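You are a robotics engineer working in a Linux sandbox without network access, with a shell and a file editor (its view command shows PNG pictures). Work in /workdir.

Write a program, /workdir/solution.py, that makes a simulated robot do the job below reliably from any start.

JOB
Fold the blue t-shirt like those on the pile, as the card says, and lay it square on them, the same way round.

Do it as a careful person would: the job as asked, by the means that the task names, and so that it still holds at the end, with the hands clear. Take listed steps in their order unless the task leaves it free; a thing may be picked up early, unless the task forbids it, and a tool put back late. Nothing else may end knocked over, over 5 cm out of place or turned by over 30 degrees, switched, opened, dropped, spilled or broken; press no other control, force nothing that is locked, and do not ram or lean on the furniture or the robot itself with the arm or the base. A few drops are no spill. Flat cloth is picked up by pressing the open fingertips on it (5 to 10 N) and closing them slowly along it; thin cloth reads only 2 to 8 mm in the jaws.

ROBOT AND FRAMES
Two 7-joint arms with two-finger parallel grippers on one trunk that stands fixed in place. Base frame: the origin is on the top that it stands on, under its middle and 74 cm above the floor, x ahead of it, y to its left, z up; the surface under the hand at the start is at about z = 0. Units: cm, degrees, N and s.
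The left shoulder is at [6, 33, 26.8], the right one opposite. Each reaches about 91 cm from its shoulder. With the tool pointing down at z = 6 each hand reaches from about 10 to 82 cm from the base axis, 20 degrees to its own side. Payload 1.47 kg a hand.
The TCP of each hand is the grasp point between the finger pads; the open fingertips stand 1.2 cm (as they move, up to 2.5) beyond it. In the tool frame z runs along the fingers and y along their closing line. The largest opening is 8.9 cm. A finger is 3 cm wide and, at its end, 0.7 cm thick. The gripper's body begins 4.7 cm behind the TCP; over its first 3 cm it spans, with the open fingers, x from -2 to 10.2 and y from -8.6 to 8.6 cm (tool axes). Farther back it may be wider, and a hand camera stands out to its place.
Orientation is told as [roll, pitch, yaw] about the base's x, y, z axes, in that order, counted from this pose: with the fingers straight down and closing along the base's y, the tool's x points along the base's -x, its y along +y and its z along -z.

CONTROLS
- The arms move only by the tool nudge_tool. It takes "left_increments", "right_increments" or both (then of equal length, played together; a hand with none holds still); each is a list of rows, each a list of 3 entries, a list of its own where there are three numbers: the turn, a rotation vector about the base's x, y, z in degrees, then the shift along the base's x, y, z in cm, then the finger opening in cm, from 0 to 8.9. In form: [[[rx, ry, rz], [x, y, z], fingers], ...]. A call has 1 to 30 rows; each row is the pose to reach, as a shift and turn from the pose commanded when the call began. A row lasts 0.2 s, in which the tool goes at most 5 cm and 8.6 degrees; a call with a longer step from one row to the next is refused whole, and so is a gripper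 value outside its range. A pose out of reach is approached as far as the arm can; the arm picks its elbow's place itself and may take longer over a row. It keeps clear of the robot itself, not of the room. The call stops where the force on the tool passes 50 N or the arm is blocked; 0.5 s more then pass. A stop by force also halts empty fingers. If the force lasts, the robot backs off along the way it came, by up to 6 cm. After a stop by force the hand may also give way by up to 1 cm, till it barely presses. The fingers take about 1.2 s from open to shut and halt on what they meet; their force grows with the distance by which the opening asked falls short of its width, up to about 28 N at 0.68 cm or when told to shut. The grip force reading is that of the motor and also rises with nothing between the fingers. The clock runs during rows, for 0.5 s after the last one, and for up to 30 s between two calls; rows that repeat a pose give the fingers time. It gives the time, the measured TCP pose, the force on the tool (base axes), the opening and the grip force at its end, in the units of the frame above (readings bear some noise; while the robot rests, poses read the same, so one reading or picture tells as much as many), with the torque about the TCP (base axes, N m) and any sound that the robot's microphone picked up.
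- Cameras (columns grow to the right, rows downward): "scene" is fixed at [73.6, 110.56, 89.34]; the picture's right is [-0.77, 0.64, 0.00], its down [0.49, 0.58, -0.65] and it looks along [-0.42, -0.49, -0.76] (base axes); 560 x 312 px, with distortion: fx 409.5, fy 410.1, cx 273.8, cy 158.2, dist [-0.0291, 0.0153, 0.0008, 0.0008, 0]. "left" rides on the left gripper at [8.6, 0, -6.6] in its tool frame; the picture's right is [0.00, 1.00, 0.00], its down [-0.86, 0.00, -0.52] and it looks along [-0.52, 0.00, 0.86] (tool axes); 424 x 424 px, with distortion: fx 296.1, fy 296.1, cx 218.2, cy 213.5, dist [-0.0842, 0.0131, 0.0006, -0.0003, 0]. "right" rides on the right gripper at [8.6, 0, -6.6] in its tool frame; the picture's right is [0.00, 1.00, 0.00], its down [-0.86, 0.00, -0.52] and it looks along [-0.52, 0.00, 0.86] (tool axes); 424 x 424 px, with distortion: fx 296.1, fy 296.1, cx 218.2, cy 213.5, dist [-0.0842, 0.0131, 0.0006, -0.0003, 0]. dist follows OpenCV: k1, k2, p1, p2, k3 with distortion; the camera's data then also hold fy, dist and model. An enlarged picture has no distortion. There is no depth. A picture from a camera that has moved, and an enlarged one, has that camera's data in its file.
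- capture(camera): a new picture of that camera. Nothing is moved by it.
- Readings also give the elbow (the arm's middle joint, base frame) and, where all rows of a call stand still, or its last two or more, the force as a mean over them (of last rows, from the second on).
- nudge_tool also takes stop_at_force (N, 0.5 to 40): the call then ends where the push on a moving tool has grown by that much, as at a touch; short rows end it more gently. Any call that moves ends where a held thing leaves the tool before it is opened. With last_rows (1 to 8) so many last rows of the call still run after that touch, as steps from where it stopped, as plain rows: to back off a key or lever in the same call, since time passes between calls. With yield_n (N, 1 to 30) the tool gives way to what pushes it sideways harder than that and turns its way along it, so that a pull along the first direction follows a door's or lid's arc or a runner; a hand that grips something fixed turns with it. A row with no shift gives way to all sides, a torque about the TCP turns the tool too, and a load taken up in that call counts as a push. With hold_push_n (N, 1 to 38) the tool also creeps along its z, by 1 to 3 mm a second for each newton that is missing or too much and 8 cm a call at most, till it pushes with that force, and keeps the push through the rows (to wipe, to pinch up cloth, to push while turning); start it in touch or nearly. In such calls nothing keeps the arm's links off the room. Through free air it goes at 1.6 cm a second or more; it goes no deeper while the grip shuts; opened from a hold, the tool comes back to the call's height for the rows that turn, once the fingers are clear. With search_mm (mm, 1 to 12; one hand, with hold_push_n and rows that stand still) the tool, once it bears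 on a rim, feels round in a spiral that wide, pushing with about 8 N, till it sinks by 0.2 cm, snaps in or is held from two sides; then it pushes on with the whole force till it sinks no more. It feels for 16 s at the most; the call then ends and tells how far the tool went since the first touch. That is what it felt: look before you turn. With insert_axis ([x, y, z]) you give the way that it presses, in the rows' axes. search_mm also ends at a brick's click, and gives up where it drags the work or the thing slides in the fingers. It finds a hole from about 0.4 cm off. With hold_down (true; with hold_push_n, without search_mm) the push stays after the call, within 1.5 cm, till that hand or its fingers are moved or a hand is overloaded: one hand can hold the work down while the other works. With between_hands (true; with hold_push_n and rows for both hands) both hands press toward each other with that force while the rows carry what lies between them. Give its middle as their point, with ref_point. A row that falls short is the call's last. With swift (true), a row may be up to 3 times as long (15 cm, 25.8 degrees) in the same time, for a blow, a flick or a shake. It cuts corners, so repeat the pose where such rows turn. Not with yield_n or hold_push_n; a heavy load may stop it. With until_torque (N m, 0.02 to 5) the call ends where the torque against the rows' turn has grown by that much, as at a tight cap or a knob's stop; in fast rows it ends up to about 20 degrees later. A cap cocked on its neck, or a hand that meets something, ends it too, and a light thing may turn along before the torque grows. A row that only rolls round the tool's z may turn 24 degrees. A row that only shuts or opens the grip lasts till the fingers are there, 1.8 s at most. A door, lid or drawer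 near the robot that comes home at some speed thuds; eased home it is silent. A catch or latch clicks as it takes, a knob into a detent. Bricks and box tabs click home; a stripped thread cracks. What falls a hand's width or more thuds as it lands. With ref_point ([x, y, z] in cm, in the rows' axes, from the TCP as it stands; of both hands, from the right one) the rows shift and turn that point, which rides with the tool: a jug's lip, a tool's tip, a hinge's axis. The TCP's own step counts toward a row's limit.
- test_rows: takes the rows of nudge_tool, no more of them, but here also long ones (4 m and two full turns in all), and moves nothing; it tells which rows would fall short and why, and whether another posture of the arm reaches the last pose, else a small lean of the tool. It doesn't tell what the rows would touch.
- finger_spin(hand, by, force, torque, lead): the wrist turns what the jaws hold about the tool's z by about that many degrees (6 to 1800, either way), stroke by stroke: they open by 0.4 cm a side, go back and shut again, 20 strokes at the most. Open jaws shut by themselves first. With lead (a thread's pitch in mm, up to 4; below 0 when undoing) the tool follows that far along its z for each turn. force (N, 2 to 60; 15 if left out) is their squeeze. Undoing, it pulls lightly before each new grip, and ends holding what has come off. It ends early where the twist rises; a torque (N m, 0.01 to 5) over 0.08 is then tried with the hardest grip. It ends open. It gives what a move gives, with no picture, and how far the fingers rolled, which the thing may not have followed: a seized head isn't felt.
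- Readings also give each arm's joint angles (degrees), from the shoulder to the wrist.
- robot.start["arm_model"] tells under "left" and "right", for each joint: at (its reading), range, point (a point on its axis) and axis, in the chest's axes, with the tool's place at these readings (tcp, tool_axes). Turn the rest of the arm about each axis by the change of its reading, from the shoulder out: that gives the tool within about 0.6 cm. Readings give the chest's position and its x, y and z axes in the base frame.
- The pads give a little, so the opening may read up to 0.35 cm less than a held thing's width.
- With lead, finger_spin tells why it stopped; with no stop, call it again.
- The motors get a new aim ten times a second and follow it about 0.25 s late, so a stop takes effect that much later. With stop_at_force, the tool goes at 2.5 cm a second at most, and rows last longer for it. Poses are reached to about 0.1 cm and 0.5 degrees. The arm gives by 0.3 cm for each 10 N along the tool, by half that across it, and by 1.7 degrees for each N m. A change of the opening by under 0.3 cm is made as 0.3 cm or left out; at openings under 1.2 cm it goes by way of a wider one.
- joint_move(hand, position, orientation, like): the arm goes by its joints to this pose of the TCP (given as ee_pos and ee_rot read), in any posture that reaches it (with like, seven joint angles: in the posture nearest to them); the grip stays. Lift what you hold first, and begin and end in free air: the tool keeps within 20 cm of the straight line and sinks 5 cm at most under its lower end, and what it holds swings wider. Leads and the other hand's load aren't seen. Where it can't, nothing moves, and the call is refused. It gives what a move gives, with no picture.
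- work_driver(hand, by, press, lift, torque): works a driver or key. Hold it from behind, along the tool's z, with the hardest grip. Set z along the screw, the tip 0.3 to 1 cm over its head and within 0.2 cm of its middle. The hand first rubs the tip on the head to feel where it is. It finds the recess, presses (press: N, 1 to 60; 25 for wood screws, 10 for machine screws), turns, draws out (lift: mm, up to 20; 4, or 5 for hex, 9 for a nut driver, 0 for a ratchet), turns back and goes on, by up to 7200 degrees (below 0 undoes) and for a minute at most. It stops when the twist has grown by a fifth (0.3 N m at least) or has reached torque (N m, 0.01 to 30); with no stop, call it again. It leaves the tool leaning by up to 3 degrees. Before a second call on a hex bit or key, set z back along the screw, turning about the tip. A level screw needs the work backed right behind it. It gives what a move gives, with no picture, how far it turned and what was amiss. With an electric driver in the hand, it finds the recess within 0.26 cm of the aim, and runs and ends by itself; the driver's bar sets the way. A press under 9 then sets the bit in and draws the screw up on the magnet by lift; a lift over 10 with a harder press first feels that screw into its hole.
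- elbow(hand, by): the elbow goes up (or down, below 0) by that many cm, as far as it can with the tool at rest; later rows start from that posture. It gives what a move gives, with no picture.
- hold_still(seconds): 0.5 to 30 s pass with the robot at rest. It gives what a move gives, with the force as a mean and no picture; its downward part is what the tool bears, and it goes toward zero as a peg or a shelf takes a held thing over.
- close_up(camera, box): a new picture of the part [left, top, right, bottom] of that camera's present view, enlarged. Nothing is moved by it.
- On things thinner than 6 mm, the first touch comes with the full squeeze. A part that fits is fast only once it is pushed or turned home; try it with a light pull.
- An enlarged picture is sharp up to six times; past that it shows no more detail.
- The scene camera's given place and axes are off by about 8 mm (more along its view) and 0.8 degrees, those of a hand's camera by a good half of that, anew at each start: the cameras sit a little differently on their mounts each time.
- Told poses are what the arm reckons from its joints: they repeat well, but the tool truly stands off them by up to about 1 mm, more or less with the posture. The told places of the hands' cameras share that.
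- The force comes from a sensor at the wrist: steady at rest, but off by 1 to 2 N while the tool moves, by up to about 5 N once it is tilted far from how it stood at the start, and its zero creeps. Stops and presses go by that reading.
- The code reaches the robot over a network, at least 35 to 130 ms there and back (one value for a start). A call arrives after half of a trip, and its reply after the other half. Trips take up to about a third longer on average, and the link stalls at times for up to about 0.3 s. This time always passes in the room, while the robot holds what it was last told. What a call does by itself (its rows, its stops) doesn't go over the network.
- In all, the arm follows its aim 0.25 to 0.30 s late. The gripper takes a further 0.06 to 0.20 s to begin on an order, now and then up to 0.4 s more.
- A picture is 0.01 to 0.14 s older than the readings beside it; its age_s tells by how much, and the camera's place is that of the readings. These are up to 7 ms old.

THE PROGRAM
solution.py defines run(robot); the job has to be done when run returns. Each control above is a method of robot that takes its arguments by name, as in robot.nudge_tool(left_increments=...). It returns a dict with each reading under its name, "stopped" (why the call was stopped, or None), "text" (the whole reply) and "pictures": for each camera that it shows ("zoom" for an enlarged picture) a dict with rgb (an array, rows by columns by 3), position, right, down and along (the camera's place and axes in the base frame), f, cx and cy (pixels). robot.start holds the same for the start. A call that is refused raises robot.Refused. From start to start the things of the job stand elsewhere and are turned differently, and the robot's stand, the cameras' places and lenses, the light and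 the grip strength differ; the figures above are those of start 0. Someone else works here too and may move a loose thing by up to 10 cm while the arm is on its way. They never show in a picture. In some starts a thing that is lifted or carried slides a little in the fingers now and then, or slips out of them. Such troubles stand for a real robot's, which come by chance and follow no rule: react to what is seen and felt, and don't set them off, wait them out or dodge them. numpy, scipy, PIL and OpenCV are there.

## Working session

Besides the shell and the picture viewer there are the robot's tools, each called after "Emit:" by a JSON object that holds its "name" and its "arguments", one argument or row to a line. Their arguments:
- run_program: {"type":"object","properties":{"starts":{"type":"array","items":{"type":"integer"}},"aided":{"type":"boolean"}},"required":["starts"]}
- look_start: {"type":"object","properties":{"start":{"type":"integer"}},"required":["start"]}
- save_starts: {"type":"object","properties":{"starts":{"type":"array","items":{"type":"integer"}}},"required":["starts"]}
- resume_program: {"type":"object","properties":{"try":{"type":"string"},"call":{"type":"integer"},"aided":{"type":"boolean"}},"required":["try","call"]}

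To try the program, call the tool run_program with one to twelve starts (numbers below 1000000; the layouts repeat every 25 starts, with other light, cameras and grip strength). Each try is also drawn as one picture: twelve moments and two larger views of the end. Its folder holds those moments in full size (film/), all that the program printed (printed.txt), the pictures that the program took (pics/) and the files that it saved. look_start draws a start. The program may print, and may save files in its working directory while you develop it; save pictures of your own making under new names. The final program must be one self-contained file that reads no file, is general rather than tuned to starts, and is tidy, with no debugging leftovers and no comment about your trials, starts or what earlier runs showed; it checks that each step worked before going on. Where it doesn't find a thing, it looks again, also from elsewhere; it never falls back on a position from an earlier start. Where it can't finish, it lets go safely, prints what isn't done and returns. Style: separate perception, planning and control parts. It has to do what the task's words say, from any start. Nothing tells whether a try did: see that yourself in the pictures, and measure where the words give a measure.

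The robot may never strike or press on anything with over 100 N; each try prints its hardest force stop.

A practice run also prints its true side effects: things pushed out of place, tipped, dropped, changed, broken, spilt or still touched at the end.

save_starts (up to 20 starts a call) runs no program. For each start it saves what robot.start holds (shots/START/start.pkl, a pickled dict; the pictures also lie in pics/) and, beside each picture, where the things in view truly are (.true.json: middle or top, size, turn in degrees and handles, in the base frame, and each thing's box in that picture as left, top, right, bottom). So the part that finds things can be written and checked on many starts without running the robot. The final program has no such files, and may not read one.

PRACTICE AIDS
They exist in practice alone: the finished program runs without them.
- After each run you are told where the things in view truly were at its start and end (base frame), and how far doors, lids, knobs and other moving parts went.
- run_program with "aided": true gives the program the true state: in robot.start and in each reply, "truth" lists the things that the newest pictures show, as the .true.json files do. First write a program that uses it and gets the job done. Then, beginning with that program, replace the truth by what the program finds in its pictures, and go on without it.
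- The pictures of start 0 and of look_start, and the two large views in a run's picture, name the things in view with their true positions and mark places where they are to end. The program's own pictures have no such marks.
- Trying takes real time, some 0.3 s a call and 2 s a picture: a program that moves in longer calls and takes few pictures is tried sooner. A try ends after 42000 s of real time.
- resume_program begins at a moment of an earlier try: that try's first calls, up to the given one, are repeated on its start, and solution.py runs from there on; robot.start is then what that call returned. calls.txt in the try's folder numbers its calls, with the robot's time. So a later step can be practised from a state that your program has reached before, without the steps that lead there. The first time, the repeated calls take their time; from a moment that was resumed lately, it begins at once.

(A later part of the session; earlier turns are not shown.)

```bash
cd /workdir && cat src/c_plan.py src/d_control.py
```

```text
# ------------------------------------------------------------------ planning

class Aim:
    """Where a hand's shut fingertips go. Yaw is the side that its camera stands out to;
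    lean points to where the wrist stands and is as long as the tilt in degrees."""

    FIELDS = ("tip", "yaw", "opening", "lean")

    def __init__(self, tip=None, yaw=None, opening=None, lean=None):
        self.tip = None if tip is None else np.asarray(tip, float)
        self.lean = None if lean is None else np.zeros(2) + lean
        self.yaw, self.opening = yaw, opening

    def after(self, last):
        return Aim(*[getattr(last if getattr(self, name) is None else self, name) for name in self.FIELDS])

    def toward(self, other, share):
        return Aim(*[(1 - share) * getattr(self, name) + share * getattr(other, name) for name in self.FIELDS])


def both(left, right, **pace):
    return {"left": left, "right": right, **pace}


def other(hand):
    return HANDS[1 - HANDS.index(hand)]


def excess(amount):
    return max(0.0, float(amount))


class Site:
    """The table, with x toward its front edge and y along that edge toward the pile and on to the table's end."""

    def __init__(self, edge, end, pile, shoulders):
        self.edge, self.end = edge, end
        self.home = self.pile = pile
        self.shoulders = {hand: shoulders[hand][:2] for hand in HANDS}
        self.mast = -0.25 * (self.shoulders["left"] + self.shoulders["right"])
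        self.bed = self.plan_bed()
        self.parking = self.plan_parking()
        self.clearing = self.plan_clearing()
        self.loading, self.stand = self.plan_loading()

    def crowding(self, hand, xy):
        """By how much a hand there lacks room from the robot itself."""
        limits = ((self.shoulders[hand], 21.0), (self.shoulders[other(hand)], 15.0), (self.mast, 12.0))
        return sum(excess(limit - distance(xy, centre)) for centre, limit in limits)

    def rubbing(self, line):
        """By how much cloth along that line lacks room from the robot's feet."""
        return sum(excess(9.0 - np.linalg.norm(along(line) - foot, axis=1).min())
                   for foot in (self.mast, *self.shoulders.values()))

    def plan_bed(self):
        """Where the open shirt lies: along the table's edge, the collar away from the pile."""
        def cost(bed):
            spots = (("right", (-17, 14)), ("right", (12, 0)), ("left", (-15, 62)), ("left", (-12, 2)))
            rubbing = self.rubbing(bed.outer([[-FOLD_HALF, 2], [-FOLD_HALF, HEM_CORNER[1]]]))
            return (3 * sum(self.crowding(hand, bed.outer(spot)) for hand, spot in spots) + 8 * rubbing
                    + 0.1 * abs(bed.origin[1] + BED_LENGTH - self.home.origin[1]) + 0.3 * bed.origin[0])

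        return min((Placement([self.edge - inset, y], 0) for inset in (22, 23, 24)
                    for y in np.arange(-30.0, min(10.0, self.end - BED_LENGTH - 3))), key=cost)

    def plan_parking(self):
        """Where the pile waits while the shirt needs the room."""
        clear = self.bed.origin[1] + BED_LENGTH
        if self.home.origin[1] > clear - 1:
            return self.home
        return Placement([self.home.origin[0] + 0.7, min(clear + 3, self.end - 3)], 0)

    def plan_clearing(self):
        """Where the shirt is lifted by the right hand and its tail is within the left one's reach."""
        def cost(spot):
            return (self.crowding("left", spot - [10, 0]) + self.crowding("right", spot + TAIL_DRAG)
                    + excess(distance(spot, self.shoulders["right"]) - 66) + excess(spot[1] - self.bed.origin[1] - 48)
                    + 0.1 * abs(spot[1] - self.bed.origin[1] - 37))

        return min((np.array([self.edge - 20, y]) for y in range(-10, 60)), key=cost)

    def plan_loading(self):
        """Where the pile is within reach of both hands, and where the folded shirt lies beside it."""
        def cost(places):
            pile, stand = places
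            stretch = distance(pile.outer(PILE_HALF * [0.9, -0.9]), self.shoulders["right"])
            moved = distance(pile.origin, self.home.origin)
            rubbing = sum(self.rubbing(place.outer([[-18.5, -13], [-18.5, 13]])) for place in places)
            crowding = (self.crowding("right", stand.outer([16, -12])) + self.crowding("left", stand.outer([-6, 13]))
                        + self.crowding("left", pile.outer([-6, 13])))
            return (excess(stretch - 76) + 4 * (rubbing + crowding) + 3 * (moved > 0) + 0.1 * moved
                    + 0.3 * (pile.origin[0] - self.home.origin[0]) + 0.05 * distance(pile.origin, stand.origin))

        piles = [Placement(self.home.origin + [x, y], self.home.angle) for x in (0, 3) for y in range(-40, 8, 2)]
        return min(((pile, Placement([self.edge - 22, pile.origin[1] - gap], 0))
                    for pile in piles for gap in (35, 39, 43)), key=cost)

    @property
    def pile_start(self):
        return self.pile.outer(PILE_HALF * [[1, -1], [-1, -1]])[:, 1].min()

    def floor(self, xy):
        """The highest thing that fingers can meet there."""
        return PILE_TOP if (abs(self.pile.inner(xy[:2])) - PILE_HALF).max() < 2.0 else 0.0

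    def above(self, xy, height):
        return at(xy, self.floor(xy) + height)

    def rest(self, hand):
        """Where a hand waits, out of the other's way."""
        offset, height = ([22, 42], 46) if hand == "left" else ([31, 4], 35)
        return Aim(at(self.shoulders[hand] + offset, height), 45, WIDE, 0)

    @staticmethod
    def lookout(xy, height, yaw=0.0):
        """Where the left hand's camera looks down on that spot."""
        return Aim(at(xy, height), yaw, WIDE, -18 * heading(yaw))

    def overview(self):
        return Aim([self.edge - 21, self.bed.origin[1] + 40, 56], 0, WIDE, [-18, 7])

    def grip(self, hand, xy, closing, opening=3.5):
        """A pinch on the table with the fingers closing along that bearing and the camera away from the arm."""
        xy = np.array([min(xy[0], self.edge - 2.8), xy[1]])
        outward = bearing(xy - self.shoulders[hand]) - (20 if hand == "right" else 0)
        return Aim(self.above(xy, 0), outward + wrap(closing + 90 - outward, 180), opening, 0)

    def corner_grip(self, hand, corner, closing=None):
        return self.grip(hand, corner.outer([-1.9, 0]), corner.angle if closing is None else closing, 4.0)


def loose_end(outline, site):
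    """The corner of a heap that most clearly is an end of the shirt."""
    return min(outline.corners(3.0), key=lambda corner: corner.width + 90 * (corner.origin[0] > site.edge - 1))


def tail_end(outline):
    """The corner that trailed last; of two that lie about as far, the one farther in on the table."""
    corners = outline.corners()
    farthest = max(corners, key=lambda corner: corner.origin[1])
    rivals = [corner for corner in corners if corner.origin[1] > farthest.origin[1] - 9 and corner.width < 135]
    return min(rivals + [farthest], key=lambda corner: corner.origin[0])


def laying_path(site, span, tilt=-18.0, rise=0.0):
    """Held by a sleeve and the hem corner below it, the shirt is tilted so that its shoulders fall open,
    and is then drawn onto the table over the edge."""
    sleeve, hem = site.bed.outer([[-18, SLEEVE_GRIP[1]], [-14.5, HEM_GRIP[1]]])
    hem[1] = sleeve[1] + np.sqrt(span ** 2 - 17 ** 2)

    def hanging(x, z, rise, **pace):
        return both(Aim([x, sleeve[1] + np.sqrt(span ** 2 - rise ** 2), z + excess(-rise)], 90, lean=0),
                    Aim([x, sleeve[1], z + excess(rise)], 90, lean=0), **pace)

    return [hanging(site.edge + 8, 47 + tilt / 2, tilt, rows=1), hanging(site.edge + 8, 47 + tilt / 2, tilt, rows=4),
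            hanging(site.edge + 7, 22, rise), hanging(site.edge + 4, 6, rise),
            hanging(site.bed.origin[0] - 5, 7, rise, speed=15),
            both(Aim(at(hem, 8), lean=[12, 0]), Aim(at(sleeve, 27)), speed=15)]


def turning_over(strip, spots):
    """Arcs over the outer fold line. Each spot tells where the held point would lie in the open shirt."""
    path = []
    for angle in (50, 90, 130, 180):
        station = {"speed": 15.0, "rows": 3}
        for hand, (across, down) in spots.items():
            flap = (across - FOLD_HALF - 0.7) * heading(angle)
            station[hand] = Aim(at(strip.outer([FOLD_HALF + flap[0], down]), max(2.2, 0.9 * flap[1] + 0.7)))
        path.append(station)
    return path


def folding_line(site, strip, middle, half):
    """Where the shoulders are drawn back to, to straighten the shirt before they are carried over."""
    hem = strip.outer([0, HEM_CORNER[1] - 5])

    def cost(line):
        spots = {"left": line.outer([-half, 2]), "right": line.outer([half, 0])}
        crowding = sum(site.crowding(hand, spot) for hand, spot in spots.items())
        overlap = excess(line.outer([0, FOLD_TRAVEL + 9])[1] - site.pile_start)
        return 4 * crowding + overlap + 0.3 * distance(line.origin, middle)

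    origins = [middle + [x, y] @ strip.axes for x in range(0, 4) for y in range(-14, -4)]
    return min((Placement(origin, bearing(hem - origin) - 90) for origin in origins), key=cost)


# ------------------------------------------------------------------- control

class Arms:
    """Both arms, moved by their fingertips in the working frame."""

    FINGER = 2.5
    HAND_LENGTH = 27.2
    WRIST_OFFSET = 7.6
    WRIST_RANGE = (19.0, 62.5)
    TRUNK_CLEARANCE = 15.0

    def __init__(self, robot):
        self.robot = robot
        self.state = robot.start
        self.model = robot.start["arm_model"]
        self.aims = {}
        self.camera_bias = {}
        self.set_frame(0.0)

    def set_frame(self, angle):
        for aim in self.aims.values():
            aim.tip = spin(self.angle - angle).apply(aim.tip)
            aim.lean = spin(self.angle - angle).apply(at(aim.lean, 0))[:2]
            aim.yaw += self.angle - angle
        self.angle = angle
        self.to_base = spin(angle)
        chest = np.array(self.state["chest position"])
        self.shoulders = {hand: spin(-angle).apply(chest + self.model[hand]["point"][0]) for hand in HANDS}

    def call(self, name, **arguments):
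        try:
            reply = getattr(self.robot, name)(**arguments)
        except self.robot.Refused as refusal:
            raise Trouble(f"{name} was refused: {refusal}")
        if "left_ee_pos" in reply:
            self.state = reply
        return reply

    def picture(self, camera):
        data = self.call("capture", camera=camera)["pictures"][camera]
        return Picture(data, self.to_base.inv(), self.camera_bias.get(camera, (0.0, 0.0)))

    def measured(self, hand):
        return (np.array(self.state[hand + "_ee_pos"], float),
                Rotation.from_euler("xyz", self.state[hand + "_ee_rot"], degrees=True))

    def tip(self, hand):
        position, turn = self.measured(hand)
        return self.to_base.inv().apply(position - self.FINGER * turn.apply(UP))

    def force(self, hand):
        return self.to_base.inv().apply(self.state[hand + "_wrist_force"])

    def holds(self, hand):
        return self.aims[hand].opening == 0 and self.state[hand + "_opening"] > 0.09

    def contorted(self, hand):
        angles = self.state[hand + "_joint angles"]
        return max(abs(angles[2]), abs(angles[4])) > 25

    def azimuth(self, hand, xy):
        return bearing(self.to_base.apply(at(xy, 0) - self.shoulders[hand])) - self.angle

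    def leaning(self, hand, aim):
        """The hand's turn: as asked, but leaning as far as the arm's reach and the trunk demand."""
        turn = Rotation.from_rotvec(np.cross(UP, at(aim.lean, 0)), degrees=True) * spin(aim.yaw + 180)
        ahead = at(heading(-self.angle), 0)
        crowding = np.clip((self.TRUNK_CLEARANCE - aim.tip @ ahead) / self.HAND_LENGTH, 0, 0.7)
        turn = Rotation.from_rotvec(np.cross(UP, ahead) * np.arcsin(crowding)) * turn
        offset = aim.tip - self.shoulders[hand]
        hinge = np.cross(unit(at(offset, 0)), UP)
        angles = np.radians(np.arange(-40, 110, 0.5))
        backs = Rotation.from_rotvec(angles[:, None] * hinge).apply(turn.apply(UP))
        wrists = offset + self.HAND_LENGTH * backs + self.WRIST_OFFSET * np.cross(hinge, backs)
        stretch = np.linalg.norm(wrists, axis=1)
        excess = np.maximum(0, np.maximum(self.WRIST_RANGE[0] - stretch, stretch - self.WRIST_RANGE[1]))
        excess += np.maximum(0, 12.0 - wrists @ unit(at(offset, 0)))
        return Rotation.from_rotvec(angles[np.argmin(excess + 5.0 * abs(angles))] * hinge) * turn

    def levelled(self, hand, aim):
        """The aim, turned as little as it takes for both fingertips of a leaning hand to touch."""
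        def cost(yaw):
            tilt = abs(self.leaning(hand, Aim(yaw=yaw).after(aim)).apply([0, 1, 0])[2])
            return 1000 * max(0.0, tilt - 0.1) + abs(yaw - aim.yaw)

        return Aim(yaw=min(aim.yaw + np.arange(-90, 91, 10), key=cost)).after(aim)

    def pose(self, hand, aim):
        turn = self.to_base * self.leaning(hand, aim)
        return self.to_base.apply(aim.tip) + self.FINGER * turn.apply(UP), turn

    def swing(self, hand, aim):
        """Take an empty hand there by its joints, elbow up and wrist in the middle of its range."""
        position, turn = self.pose(hand, aim)
        sense = np.sign(self.model[hand]["axis"][0][2])
        azimuth = self.azimuth(hand, aim.tip)
        like = [sense * (azimuth + self.angle), -15, 0, 90, 0, 80, sense * wrap(azimuth - aim.yaw)]
        self.call("joint_move", hand=hand, position=position.tolist(),
                  orientation=turn.as_euler("xyz", degrees=True).tolist(), like=[float(q) for q in like])
        self.aims[hand] = aim

    def relax(self, hand):
        """Bring the arm back to its usual posture, if it finds a way there."""
        try:
            self.swing(hand, self.aims[hand])
        except Trouble:
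            pass

    def leg(self, starts, goals, speed, least_rows):
        """Poses from the starts to the goals, one a row, within the limits of a row."""
        longest = max(np.linalg.norm(goals[hand].tip - starts[hand].tip) for hand in goals)
        count = max(least_rows, int(np.ceil(longest / (0.2 * speed))))

        def poses(share):
            aims = {hand: starts[hand].toward(goals[hand], share) for hand in goals}
            return {hand: (*self.pose(hand, aim), aim.opening) for hand, aim in aims.items()}

        rows, last = [], poses(0.0)
        for index in range(1, count + 1):
            following = poses(index / count)
            turns = {hand: (following[hand][1] * last[hand][1].inv()).as_rotvec() for hand in goals}
            parts = int(np.ceil(max(max(np.linalg.norm(following[hand][0] - last[hand][0]) / 4.8,
                                        np.degrees(np.linalg.norm(turns[hand])) / 8.0, 0.1) for hand in goals)))
            for share in np.arange(1, parts + 1) / parts:
                rows.append({hand: ((1 - share) * last[hand][0] + share * following[hand][0],
                                    Rotation.from_rotvec(share * turns[hand]) * last[hand][1],
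                                    following[hand][2]) for hand in goals})
            last = following
        return rows

    def move(self, *stations, **options):
        """Go through the stations: dicts of an Aim for each hand that moves, with speed (cm/s) or rows."""
        hands = [hand for hand in HANDS if any(hand in station for station in stations)]
        aims, rows = {hand: self.aims[hand] for hand in hands}, []
        for station in stations:
            goals = {hand: station.get(hand, Aim()).after(aims[hand]) for hand in hands}
            rows += self.leg(aims, goals, station.get("speed", 22.0), station.get("rows", 1))
            aims = goals
        origins = {hand: self.measured(hand) for hand in hands}
        stopped = None
        while rows and not stopped:
            rows = self.lead_in(origins, rows[0]) + rows
            batch, rows = rows[:30], rows[30:]
            increments = {hand + "_increments": [
                [(row[hand][1] * origins[hand][1].inv()).as_rotvec(degrees=True).tolist(),
                 (row[hand][0] - origins[hand][0]).tolist(), float(np.clip(row[hand][2], 0, WIDE))]
                for row in batch] for hand in hands}
            stopped = self.call("nudge_tool", **increments, **options)["stopped"]
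            for hand in hands:
                on_track = distance(self.measured(hand)[0], batch[-1][hand][0]) < 0.8
                origins[hand] = batch[-1][hand][:2] if on_track else self.measured(hand)
        for hand in hands:
            astray = stopped or np.linalg.norm(self.tip(hand) - aims[hand].tip) > 1.5
            self.aims[hand] = Aim(self.tip(hand)).after(aims[hand]) if astray else aims[hand]
        return stopped

    @staticmethod
    def lead_in(origins, row):
        """Rows that bridge the gap if the hands stand too far from the first row."""
        turns = {hand: (row[hand][1] * turn.inv()).as_rotvec() for hand, (_, turn) in origins.items()}
        parts = int(np.ceil(max(max(np.linalg.norm(row[hand][0] - origins[hand][0]) / 4.98,
                                    np.degrees(np.linalg.norm(turns[hand])) / 8.55) for hand in origins)))
        return [{hand: (position + (row[hand][0] - position) * index / parts,
                        Rotation.from_rotvec(turns[hand] * index / parts) * turn, row[hand][2])
                 for hand, (position, turn) in origins.items()} for index in range(1, parts)]
```

```bash
cd /workdir && cat src/e_job.py
```

```text
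class Job:
    """The steps of the job, each checked before the next."""

    def __init__(self, robot):
        self.arms = Arms(robot)
        self.site = None

    # -- looking

    def survey(self):
        """Find the pile, the table's edge and its end; two views of the pile tell how the camera sits."""
        arms = self.arms
        arms.swing("right", Aim([36, -40, 35], 0, WIDE, 0))
        for spot, yaw in (([37, 40], 15), ([25, 58], 15), ([45, 25], 0), ([40, 55], -30)):
            arms.swing("left", Aim(at(spot, 58), yaw, WIDE, -31 * heading(yaw)))
            pile = find_pile(arms.picture("left")) or find_pile(arms.picture("scene"))
            if pile is None:
                continue
            sightings = []
            for turn in (120, 0):
                self.go({"left": Site.lookout(pile.outer(PRINT_ON_PILE), 56, pile.angle + turn)})
                sightings.append(find_pile(arms.picture("left"), pile.origin))
            if all(sightings):
                shift = (sightings[0].origin - sightings[1].origin) @ pile.axes.T
                bias = np.linalg.solve(Placement([0, 0], 120).axes.T - np.eye(2), shift)
                arms.camera_bias["left"] = bias * (np.linalg.norm(bias) < 2)
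            picture = arms.picture("left")
            pile = find_pile(picture, pile.origin)
            edge = pile and find_edge(picture, pile, (17, 45), (-50, 25))
            if edge:
                break
        else:
            raise Trouble("the pile and the table's edge were not found")
        room = free_run(picture, Placement(pile.origin, edge.angle + 90), (21, 50))
        frame = Placement([0, 0], edge.angle)
        pile = Placement(frame.inner(pile.origin), pile.angle - edge.angle)
        arms.set_frame(edge.angle)
        self.site = Site(frame.inner(edge.origin)[0], pile.origin[1] + room, pile, arms.shoulders)

    def view_from(self, lookout):
        """A picture of the left hand's camera. The right hand makes way unless it holds the shirt."""
        arms = self.arms
        self.go({"left": lookout} if arms.holds("right") else both(lookout, self.site.rest("right")))
        for hand in HANDS:
            if arms.contorted(hand) and not arms.holds(hand):
                arms.relax(hand)
        if distance(arms.tip("left"), lookout.tip) > 8:
            raise Trouble("the left hand has no room to look")
        return arms.picture("left")

    def look(self, height=0.5, lookout=None):
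        """The shirt's outline on the bare table."""
        site = self.site
        picture = self.view_from(lookout or site.overview())
        return TopView(picture, site.edge, (site.bed.origin[1] - 35, site.pile_start - 1), height).cloth()

    def look_at_pile(self, expected):
        for shift, height in ((0, 50), (-18, 58), (12, 58)):
            pile = find_pile(self.view_from(Site.lookout(expected + [0, shift], height)), expected)
            if pile:
                self.site.pile = pile
                return pile
        raise Trouble("the pile is not in view")

    # -- handling

    def go(self, *stations):
        stopped = self.arms.move(*stations)
        if stopped:
            raise Trouble(stopped)

    def carry(self, *stations):
        self.go(*stations)
        for hand in HANDS:
            if self.arms.aims[hand].opening == 0 and not self.arms.holds(hand):
                raise Trouble(f"the {hand} hand has no cloth in it")

    def touch(self, grips, force):
        arms = self.arms
        grips = {hand: arms.levelled(hand, grip) for hand, grip in grips.items()}
        self.go({hand: Aim(at(grip.tip, 14)).after(grip) for hand, grip in grips.items()},
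                {hand: Aim(grip.tip + 2.2 * UP) for hand, grip in grips.items()})
        for hand, grip in grips.items():
            if distance(arms.tip(hand)[:2], grip.tip[:2]) > 1.5:
                raise Trouble(f"the {hand} hand does not get there")
            arms.move({hand: Aim(at(grip.tip, -1.5)), "speed": 2.5}, stop_at_force=force)

    def pinch(self, grips):
        self.touch(grips, 5.0)
        self.carry({hand: Aim(self.arms.aims[hand].tip - 0.08 * UP) for hand in grips},
                   {hand: Aim(opening=0) for hand in grips})

    def release(self, wipes):
        """Let go, stroking the pinched edge flat on the way out."""
        ends = {hand: self.arms.aims[hand].tip + at(wipe, 0) for hand, wipe in wipes.items()}
        ends = {hand: at(end, max(end[2], self.site.floor(end) + 1.5)) for hand, end in ends.items()}
        self.go({hand: Aim(opening=2.5) for hand in ends},
                {**{hand: Aim(end) for hand, end in ends.items()}, "speed": 8.0},
                {hand: Aim(end + 12 * UP) for hand, end in ends.items()})

    def slide(self, hand, start, goal, spot, yaw):
        """Press two fingertips on that spot of a flat thing and slide it to its goal."""
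        arms = self.arms
        self.touch({hand: Aim(self.site.above(start.outer(spot), 0), yaw, WIDE, 0)}, 3.5)
        yaw, height = arms.aims[hand].yaw, arms.tip(hand)[2]
        places = [start.toward(goal, share) for share in (0.25, 0.5, 0.75, 1.0)]
        arms.move({hand: Aim(), "rows": 3},
                  *[{hand: Aim(at(place.outer(spot), height), yaw + place.angle - start.angle), "speed": 11.0}
                    for place in places], hold_push_n=7.0)
        self.go({hand: Aim(at(arms.tip(hand), 14))})

    def put_down(self):
        """Bring whatever the hands still hold over the bare table and let go of it there."""
        arms, site = self.arms, self.site
        holding = [hand for hand in HANDS if arms.holds(hand)]
        for hand in HANDS:
            if hand not in holding:
                arms.move({hand: Aim(opening=4.0)}, {hand: Aim(at(arms.tip(hand), max(arms.tip(hand)[2], 25)))},
                          {hand: site.rest(hand)})
        if holding:
            gaps = {"left": 14.0, "right": -14.0} if len(holding) == 2 else {holding[0]: 0.0}
            spots = {hand: site.clearing + [0, gap] for hand, gap in gaps.items()}
            arms.move({hand: Aim(at(arms.tip(hand), max(arms.tip(hand)[2], 30))) for hand in holding},
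                      {hand: Aim(at(spot, 70), lean=0) for hand, spot in spots.items()},
                      {hand: Aim(at(spot, 12)) for hand, spot in spots.items()})
            arms.move({hand: Aim(opening=5.0) for hand in holding},
                      {hand: Aim(at(spot, 30)) for hand, spot in spots.items()})

    # -- making room

    def slide_pile(self, goal):
        pile = self.look_at_pile(self.site.pile.origin)
        for _ in range(4):
            if distance(pile.origin, goal.origin) < 2.0:
                return
            self.slide("left", pile, goal, [-0.5, -3], pile.angle + 90)
            pile = self.look_at_pile(goal.origin)
        raise Trouble("the pile does not slide")

    def push_pile_home(self):
        """With the fingertips against the lowest shirt's side, so that the top one is left as it lies."""
        site = self.site
        for _ in range(4):
            shift = site.pile.inner(site.home.origin)
            if np.linalg.norm(shift) < 3.5:
                return
            behind = -np.sign(shift[1]) * site.pile.axes[1]
            start, end = site.pile.origin + 19 * behind, site.home.origin + 15 * behind
            self.go({"left": Aim(at(start, 16), site.pile.angle + 90, WIDE, 15 * behind)},
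                    {"left": Aim(at(start, -0.5)), "speed": 12.0}, {"left": Aim(at(end, -0.5)), "speed": 8.0},
                    {"left": Aim(at(end + 3 * behind, 0))}, {"left": Aim(at(end + 3 * behind, 14))})
            self.look_at_pile(site.home.origin)
        raise Trouble("the pile is not back in its place")

    # -- opening the heap

    def take_end(self, corner):
        """The right hand takes a corner; the left one fetches it first if it lies too far off."""
        site = self.site
        if distance(corner.origin, site.shoulders["right"]) > 82 or site.crowding("right", corner.origin) > 3:
            spot = np.array([site.edge - 18, site.clearing[1] - 12])
            self.go({"right": site.rest("right")})
            self.pinch({"left": site.corner_grip("left", corner)})
            self.carry({"left": Aim(at(corner.origin, 20))}, {"left": Aim(at(spot + [0, 8], 30))},
                       {"left": Aim(at(spot, 2))})
            self.release({"left": (0, -3)})
            corner = min(self.look().corners(), key=lambda found: distance(found.origin, spot))
        self.go({"left": site.rest("left")})
        self.pinch({"right": site.corner_grip("right", corner)})

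    def take_tail(self):
        """The shirt hangs out from the right hand and trails on the table; the left takes its far end."""
        site = self.site
        self.carry({"right": Aim(at((self.arms.tip("right")[:2] + site.clearing) / 2, 22))},
                   {"right": Aim(at(site.clearing, 80), 90, lean=0)}, {"rows": 4},
                   {"right": Aim(at(site.clearing + TAIL_DRAG, 48)), "speed": 18})
        self.pinch({"left": site.corner_grip("left", tail_end(self.look()))})

    def spread(self):
        """Raise both held points and draw them gently apart. Gives the length of cloth between them."""
        arms, site = self.arms, self.site
        middle = np.array([site.edge + 3, site.bed.origin[1] + 39])

        def apart(width, **pace):
            return both(Aim(at(middle + [0, width / 2], 56), 90, lean=0),
                        Aim(at(middle - [0, width / 2], 56), 90, lean=0), **pace)

        self.carry({hand: Aim(at(arms.tip(hand), max(arms.tip(hand)[2], 16))) for hand in HANDS},
                   apart(np.clip(distance(arms.tip("left"), arms.tip("right")), 40, 56)))
        arms.move(apart(80, speed=2.5), stop_at_force=2.0)
        if not all(arms.holds(hand) for hand in HANDS):
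            raise Trouble("the shirt slipped out while it was spread")
        return distance(arms.tip("left"), arms.tip("right"))

    def drape(self, span):
        """Lay what hangs between the hands on the table, its lowest part outermost; the left lets go."""
        site = self.site
        right = np.array([site.edge - 34, site.bed.origin[1] + 8])
        left = right + [0, span - 1.5]
        self.carry(both(Aim(at(left + [24, 0], 44)), Aim(at(right + [24, 0], 44))),
                   both(Aim(at(left, 32)), Aim(at(right, 32)), speed=16),
                   both(Aim(site.above(left, 6)), Aim(at(right, 8), lean=35 * unit(site.shoulders["right"] - right))))
        self.release({"left": (0, 0)})
        return (left + right) / 2

    def take_by_side(self):
        """From a corner in the right hand, regrip till it has a sleeve and the left the hem corner below it.

        Under both sleeves hangs the whole hem. Under a sleeve and the opposite hem corner hangs the other
        sleeve, nearer to that hem corner."""
        site = self.site
        self.take_tail()
        for _ in range(8):
            self.mind_time()
            span = self.spread()
            middle = self.drape(span)
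            outline = self.look()
            hem = find_hem(outline, middle[0] + 12)
            if hem and span > 55:
                self.pinch({"left": site.corner_grip("left", hem[0], 90)})
                return self.spread()
            lowest = max(outline.corners(), key=lambda corner: corner.origin[0] - 0.1 * corner.width)
            if lowest.origin[1] > middle[1] and span > 55:
                self.pinch({"left": site.corner_grip("left", lowest)})
            else:
                self.release({"right": (0, 0)})
                self.take_end(lowest)
                self.take_tail()
        raise Trouble("the shirt did not open")

    def lay_out(self, span, *style):
        """Draw the shirt onto the table and fold the held hem corner in. The right hand keeps its sleeve."""
        site, bed = self.site, self.site.bed
        path = laying_path(site, min(span - 2.5, 49.5), *style)
        down = bed.inner(path[-1]["left"].tip[:2])[1]
        sleeve = bed.outer([-11, SLEEVE_GRIP[1]])
        for station in path:
            self.carry(station)
        self.carry(both(Aim(at(bed.outer([-14, down]), 5.5)), Aim(at(bed.outer([-16, SLEEVE_GRIP[1]]), 20)), speed=15),
                   both(Aim(at(bed.outer([-12, down]), 4.5)),
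                        Aim(at(sleeve, 16), lean=20 * unit(site.shoulders["right"] - sleeve)), speed=12),
                   {"left": Aim(at(bed.outer([-8.5, down]), 1.8), lean=0), "speed": 12})
        self.release({"left": (3, 0)})
        return self.look()

    def change_sleeves(self):
        """The shirt lies front up: draw its other sleeve onto the table and take that one."""
        tip = self.arms.aims["right"].tip + [4, 0, 0]
        self.carry(both(self.site.rest("left"), Aim(at(tip, 50))), {"right": Aim(at(tip, 8))})
        self.release({"right": (0, 0)})
        self.take_end(max(self.look().corners(), key=lambda corner: corner.origin @ [1, -0.3]))

    def open_out(self):
        """Bring the shirt to lie open, back up. Gives its place."""
        site = self.site
        heap = self.look().points.mean(0)
        self.take_end(loose_end(self.look(0.5, Site.lookout([site.edge - 22, heap[1]], 44)), site))
        while True:
            outline = self.lay_out(self.take_by_side())
            shirt, miss = fit_open_shirt(outline, site.bed, site.edge)
            if outline.shows_print():
                self.change_sleeves()
            elif miss < 4.0:
                return shirt
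            else:
                self.go({"left": site.rest("left")})

    # -- folding

    def fold_inner_sleeve(self, shirt):
        self.carry({"right": Aim(at(shirt.outer([-4, SLEEVE_GRIP[1]]), 12)), "speed": 15},
                   {"right": Aim(at(shirt.outer([SLEEVE_GRIP[0] - 2 * FOLD_HALF - 0.8, SLEEVE_GRIP[1]]), 2.5)),
                    "speed": 15})
        self.release({"right": 3 * shirt.axes[0]})

    def fold_outer_side(self):
        site = self.site
        outline = self.look()
        strip = fit_strip(outline, site.bed)
        hem = min(outline.corners(), key=lambda corner: distance(corner.origin, strip.outer(HEM_CORNER)))
        if distance(hem.origin, strip.outer(HEM_CORNER)) > 7:
            raise Trouble("the hem's outer corner does not lie open")
        sleeve = strip.outer([outline.reach(strip, 0, (11, 13))[1].min() - 2, 12])
        grips = {"left": site.grip("left", hem.origin - [1.6, 1.8] @ strip.axes, strip.angle),
                 "right": site.grip("right", sleeve, strip.angle)}
        self.pinch(grips)
        self.carry(*turning_over(strip, {hand: strip.inner(grip.tip[:2]) for hand, grip in grips.items()}))
        self.release({hand: -2 * strip.axes[0] for hand in HANDS})

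    def fold_outer_sleeve(self):
        site = self.site
        outline = self.look()
        strip = fit_strip(outline, site.bed)
        points = strip.inner(outline.points)
        points = points[points[:, 1] < 22]
        if points[:, 0].max() < FOLD_HALF + 2:
            return
        tip = points[points[:, 0] > points[:, 0].max() - 2.5].mean(0)
        self.pinch({"right": site.grip("right", strip.outer(tip), strip.angle)})
        self.carry(*turning_over(strip, {"right": SLEEVE_TIP - [2.5, 0]})[1:])
        self.release({"right": -3 * strip.axes[0]})

    def fold_across(self):
        """Carry the shoulders over to the hem, so that the hem ends up behind and the front on top."""
        site = self.site
        outline = self.look(1.0)
        strip = fit_strip(outline, site.bed)
        widths = outline.reach(strip, 0, (8, 57))[1] + FOLD_HALF
        if widths.max() > 33 or widths.min() < 23:
            raise Trouble("the sides are not folded in evenly")
        grips = {}
        for hand, outward, span in (("left", 180, (-9, -6)), ("right", 0, (6, 9))):
            across = (np.median(outline.reach(strip, outward, span)[1]) - 1.9) * heading(outward)[0]
            down = 1.2 - np.median(outline.reach(strip, -90, (across - 1, across + 1))[1])
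            grips[hand] = Aim(at(strip.outer([across, down]), 0), strip.angle, 3.5, 0)
        middle = (grips["left"].tip + grips["right"].tip)[:2] / 2
        half = distance(grips["left"].tip, grips["right"].tip) / 2 + 0.4
        line = folding_line(site, strip, middle, half)

        def held(travel, height, lean, speed=18.0):
            return both(*[Aim(at(line.outer([x, travel]), height), line.angle, lean=lean * line.axes[1])
                          for x in (-half, half)], speed=speed)

        self.pinch(grips)
        self.carry({hand: Aim(at(grip.tip, 4)) for hand, grip in grips.items()},
                   held(0, 6, 30, 12), held(0, 17, 45, 12))
        self.carry(held(12, 17, 65), held(FOLD_TRAVEL - 26, 17.5, 35), held(FOLD_TRAVEL - 8.5, 18.5, 25), {"rows": 2},
                   held(FOLD_TRAVEL - 2.5, 10, 25, 12), held(FOLD_TRAVEL, 2, 25, 12))
        self.release({hand: 5 * line.axes[1] for hand in HANDS})

    # -- putting it on the pile

    def turn_round(self):
        """Slide the folded shirt to its stand, turning it the way round of the pile."""
        stand = self.site.stand
        parcel = find_parcel(self.look(1.5))
        for _ in range(4):
            self.slide("right", parcel, stand, [3, -2], parcel.angle + 90)
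            parcel = find_parcel(self.look(1.5, Site.lookout(stand.origin, 48)))
            if abs(wrap(stand.angle - parcel.angle)) < 12 and distance(stand.origin, parcel.origin) < 3:
                return parcel
        raise Trouble("the folded shirt did not turn")

    def stack_by_fold(self, parcel):
        """Lift the folded shirt by both ends of its fold and lay it on the pile, collar first."""
        pile = self.site.pile
        hold = parcel.size / 2 - [1.5, 2.4]
        sides = {"left": 1, "right": -1}
        self.pinch({hand: Aim(at(parcel.outer(hold * [1, side]), 0.8), parcel.angle + 90, 4.0, 0)
                    for hand, side in sides.items()})

        def held(frame, back, height, speed=18.0):
            return {**{hand: Aim(at(frame.outer([hold[0] - back, side * hold[1]]), height), frame.angle + 90)
                       for hand, side in sides.items()}, "speed": speed}

        length = parcel.size[0] - 2
        high = PILE_TOP + length + 4
        self.carry(held(parcel, 0, 8, 12), held(parcel, 8, 24), held(parcel, 18, high),
                   held(pile, length - 2, high, 15), {"rows": 5})
        self.carry(*[held(pile, back, PILE_TOP + height, 12) for back, height in
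                     ((length - 3, length), (22, length - 6), (13, 19), (5, 10), (1.5, 4), (0.5, 2.2))])
        self.release({hand: 3 * pile.axes[0] for hand in HANDS})

    def stack_by_sides(self, parcel):
        """Lift the folded shirt by both sides, with the hem, and lay it on the pile, fold first."""
        pile = self.site.pile
        hem = 2 * parcel.size[0] - HEM_CORNER[1] + 1
        hold = hem + 3.0 - parcel.size[0] / 2
        sides = {"left": 1, "right": -1}
        spots = {hand: side * (np.median(parcel.outline.reach(parcel, 90 * side, (-side * hold - 2, -side * hold + 2))[1])
                               - 2.0) for hand, side in sides.items()}
        self.pinch({hand: Aim(at(parcel.outer([hold, across]), 0.8), parcel.angle, 4.5, 0)
                    for hand, across in spots.items()})

        def held(frame, ahead, height, lean, speed=18.0):
            return {**{hand: Aim(at(frame.outer([hold + ahead, across - 1.0 * sides[hand]]), height), frame.angle,
                                 lean=lean * frame.axes[0]) for hand, across in spots.items()}, "speed": speed}

        length = parcel.size[0] / 2 - hold
        high = PILE_TOP + length + 5
        self.carry(held(parcel, 0, 8, 10, 12), held(parcel, 12, high, 40), held(pile, length + 1, high, 40, 15),
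                   {"rows": 5})
        self.carry(*[held(pile, ahead, PILE_TOP + height, lean, 12) for ahead, height, lean in
                     ((length, length, 40), (11, 18, 45), (3, 9, 45), (0, 3, 35), (0, 1.8, 10))])
        self.release({hand: 4 * side * pile.axes[1] for hand, side in sides.items()})

    def mind_time(self):
        if self.arms.state["clock"] > TIME_LIMIT:
            raise Trouble("time is up")
```

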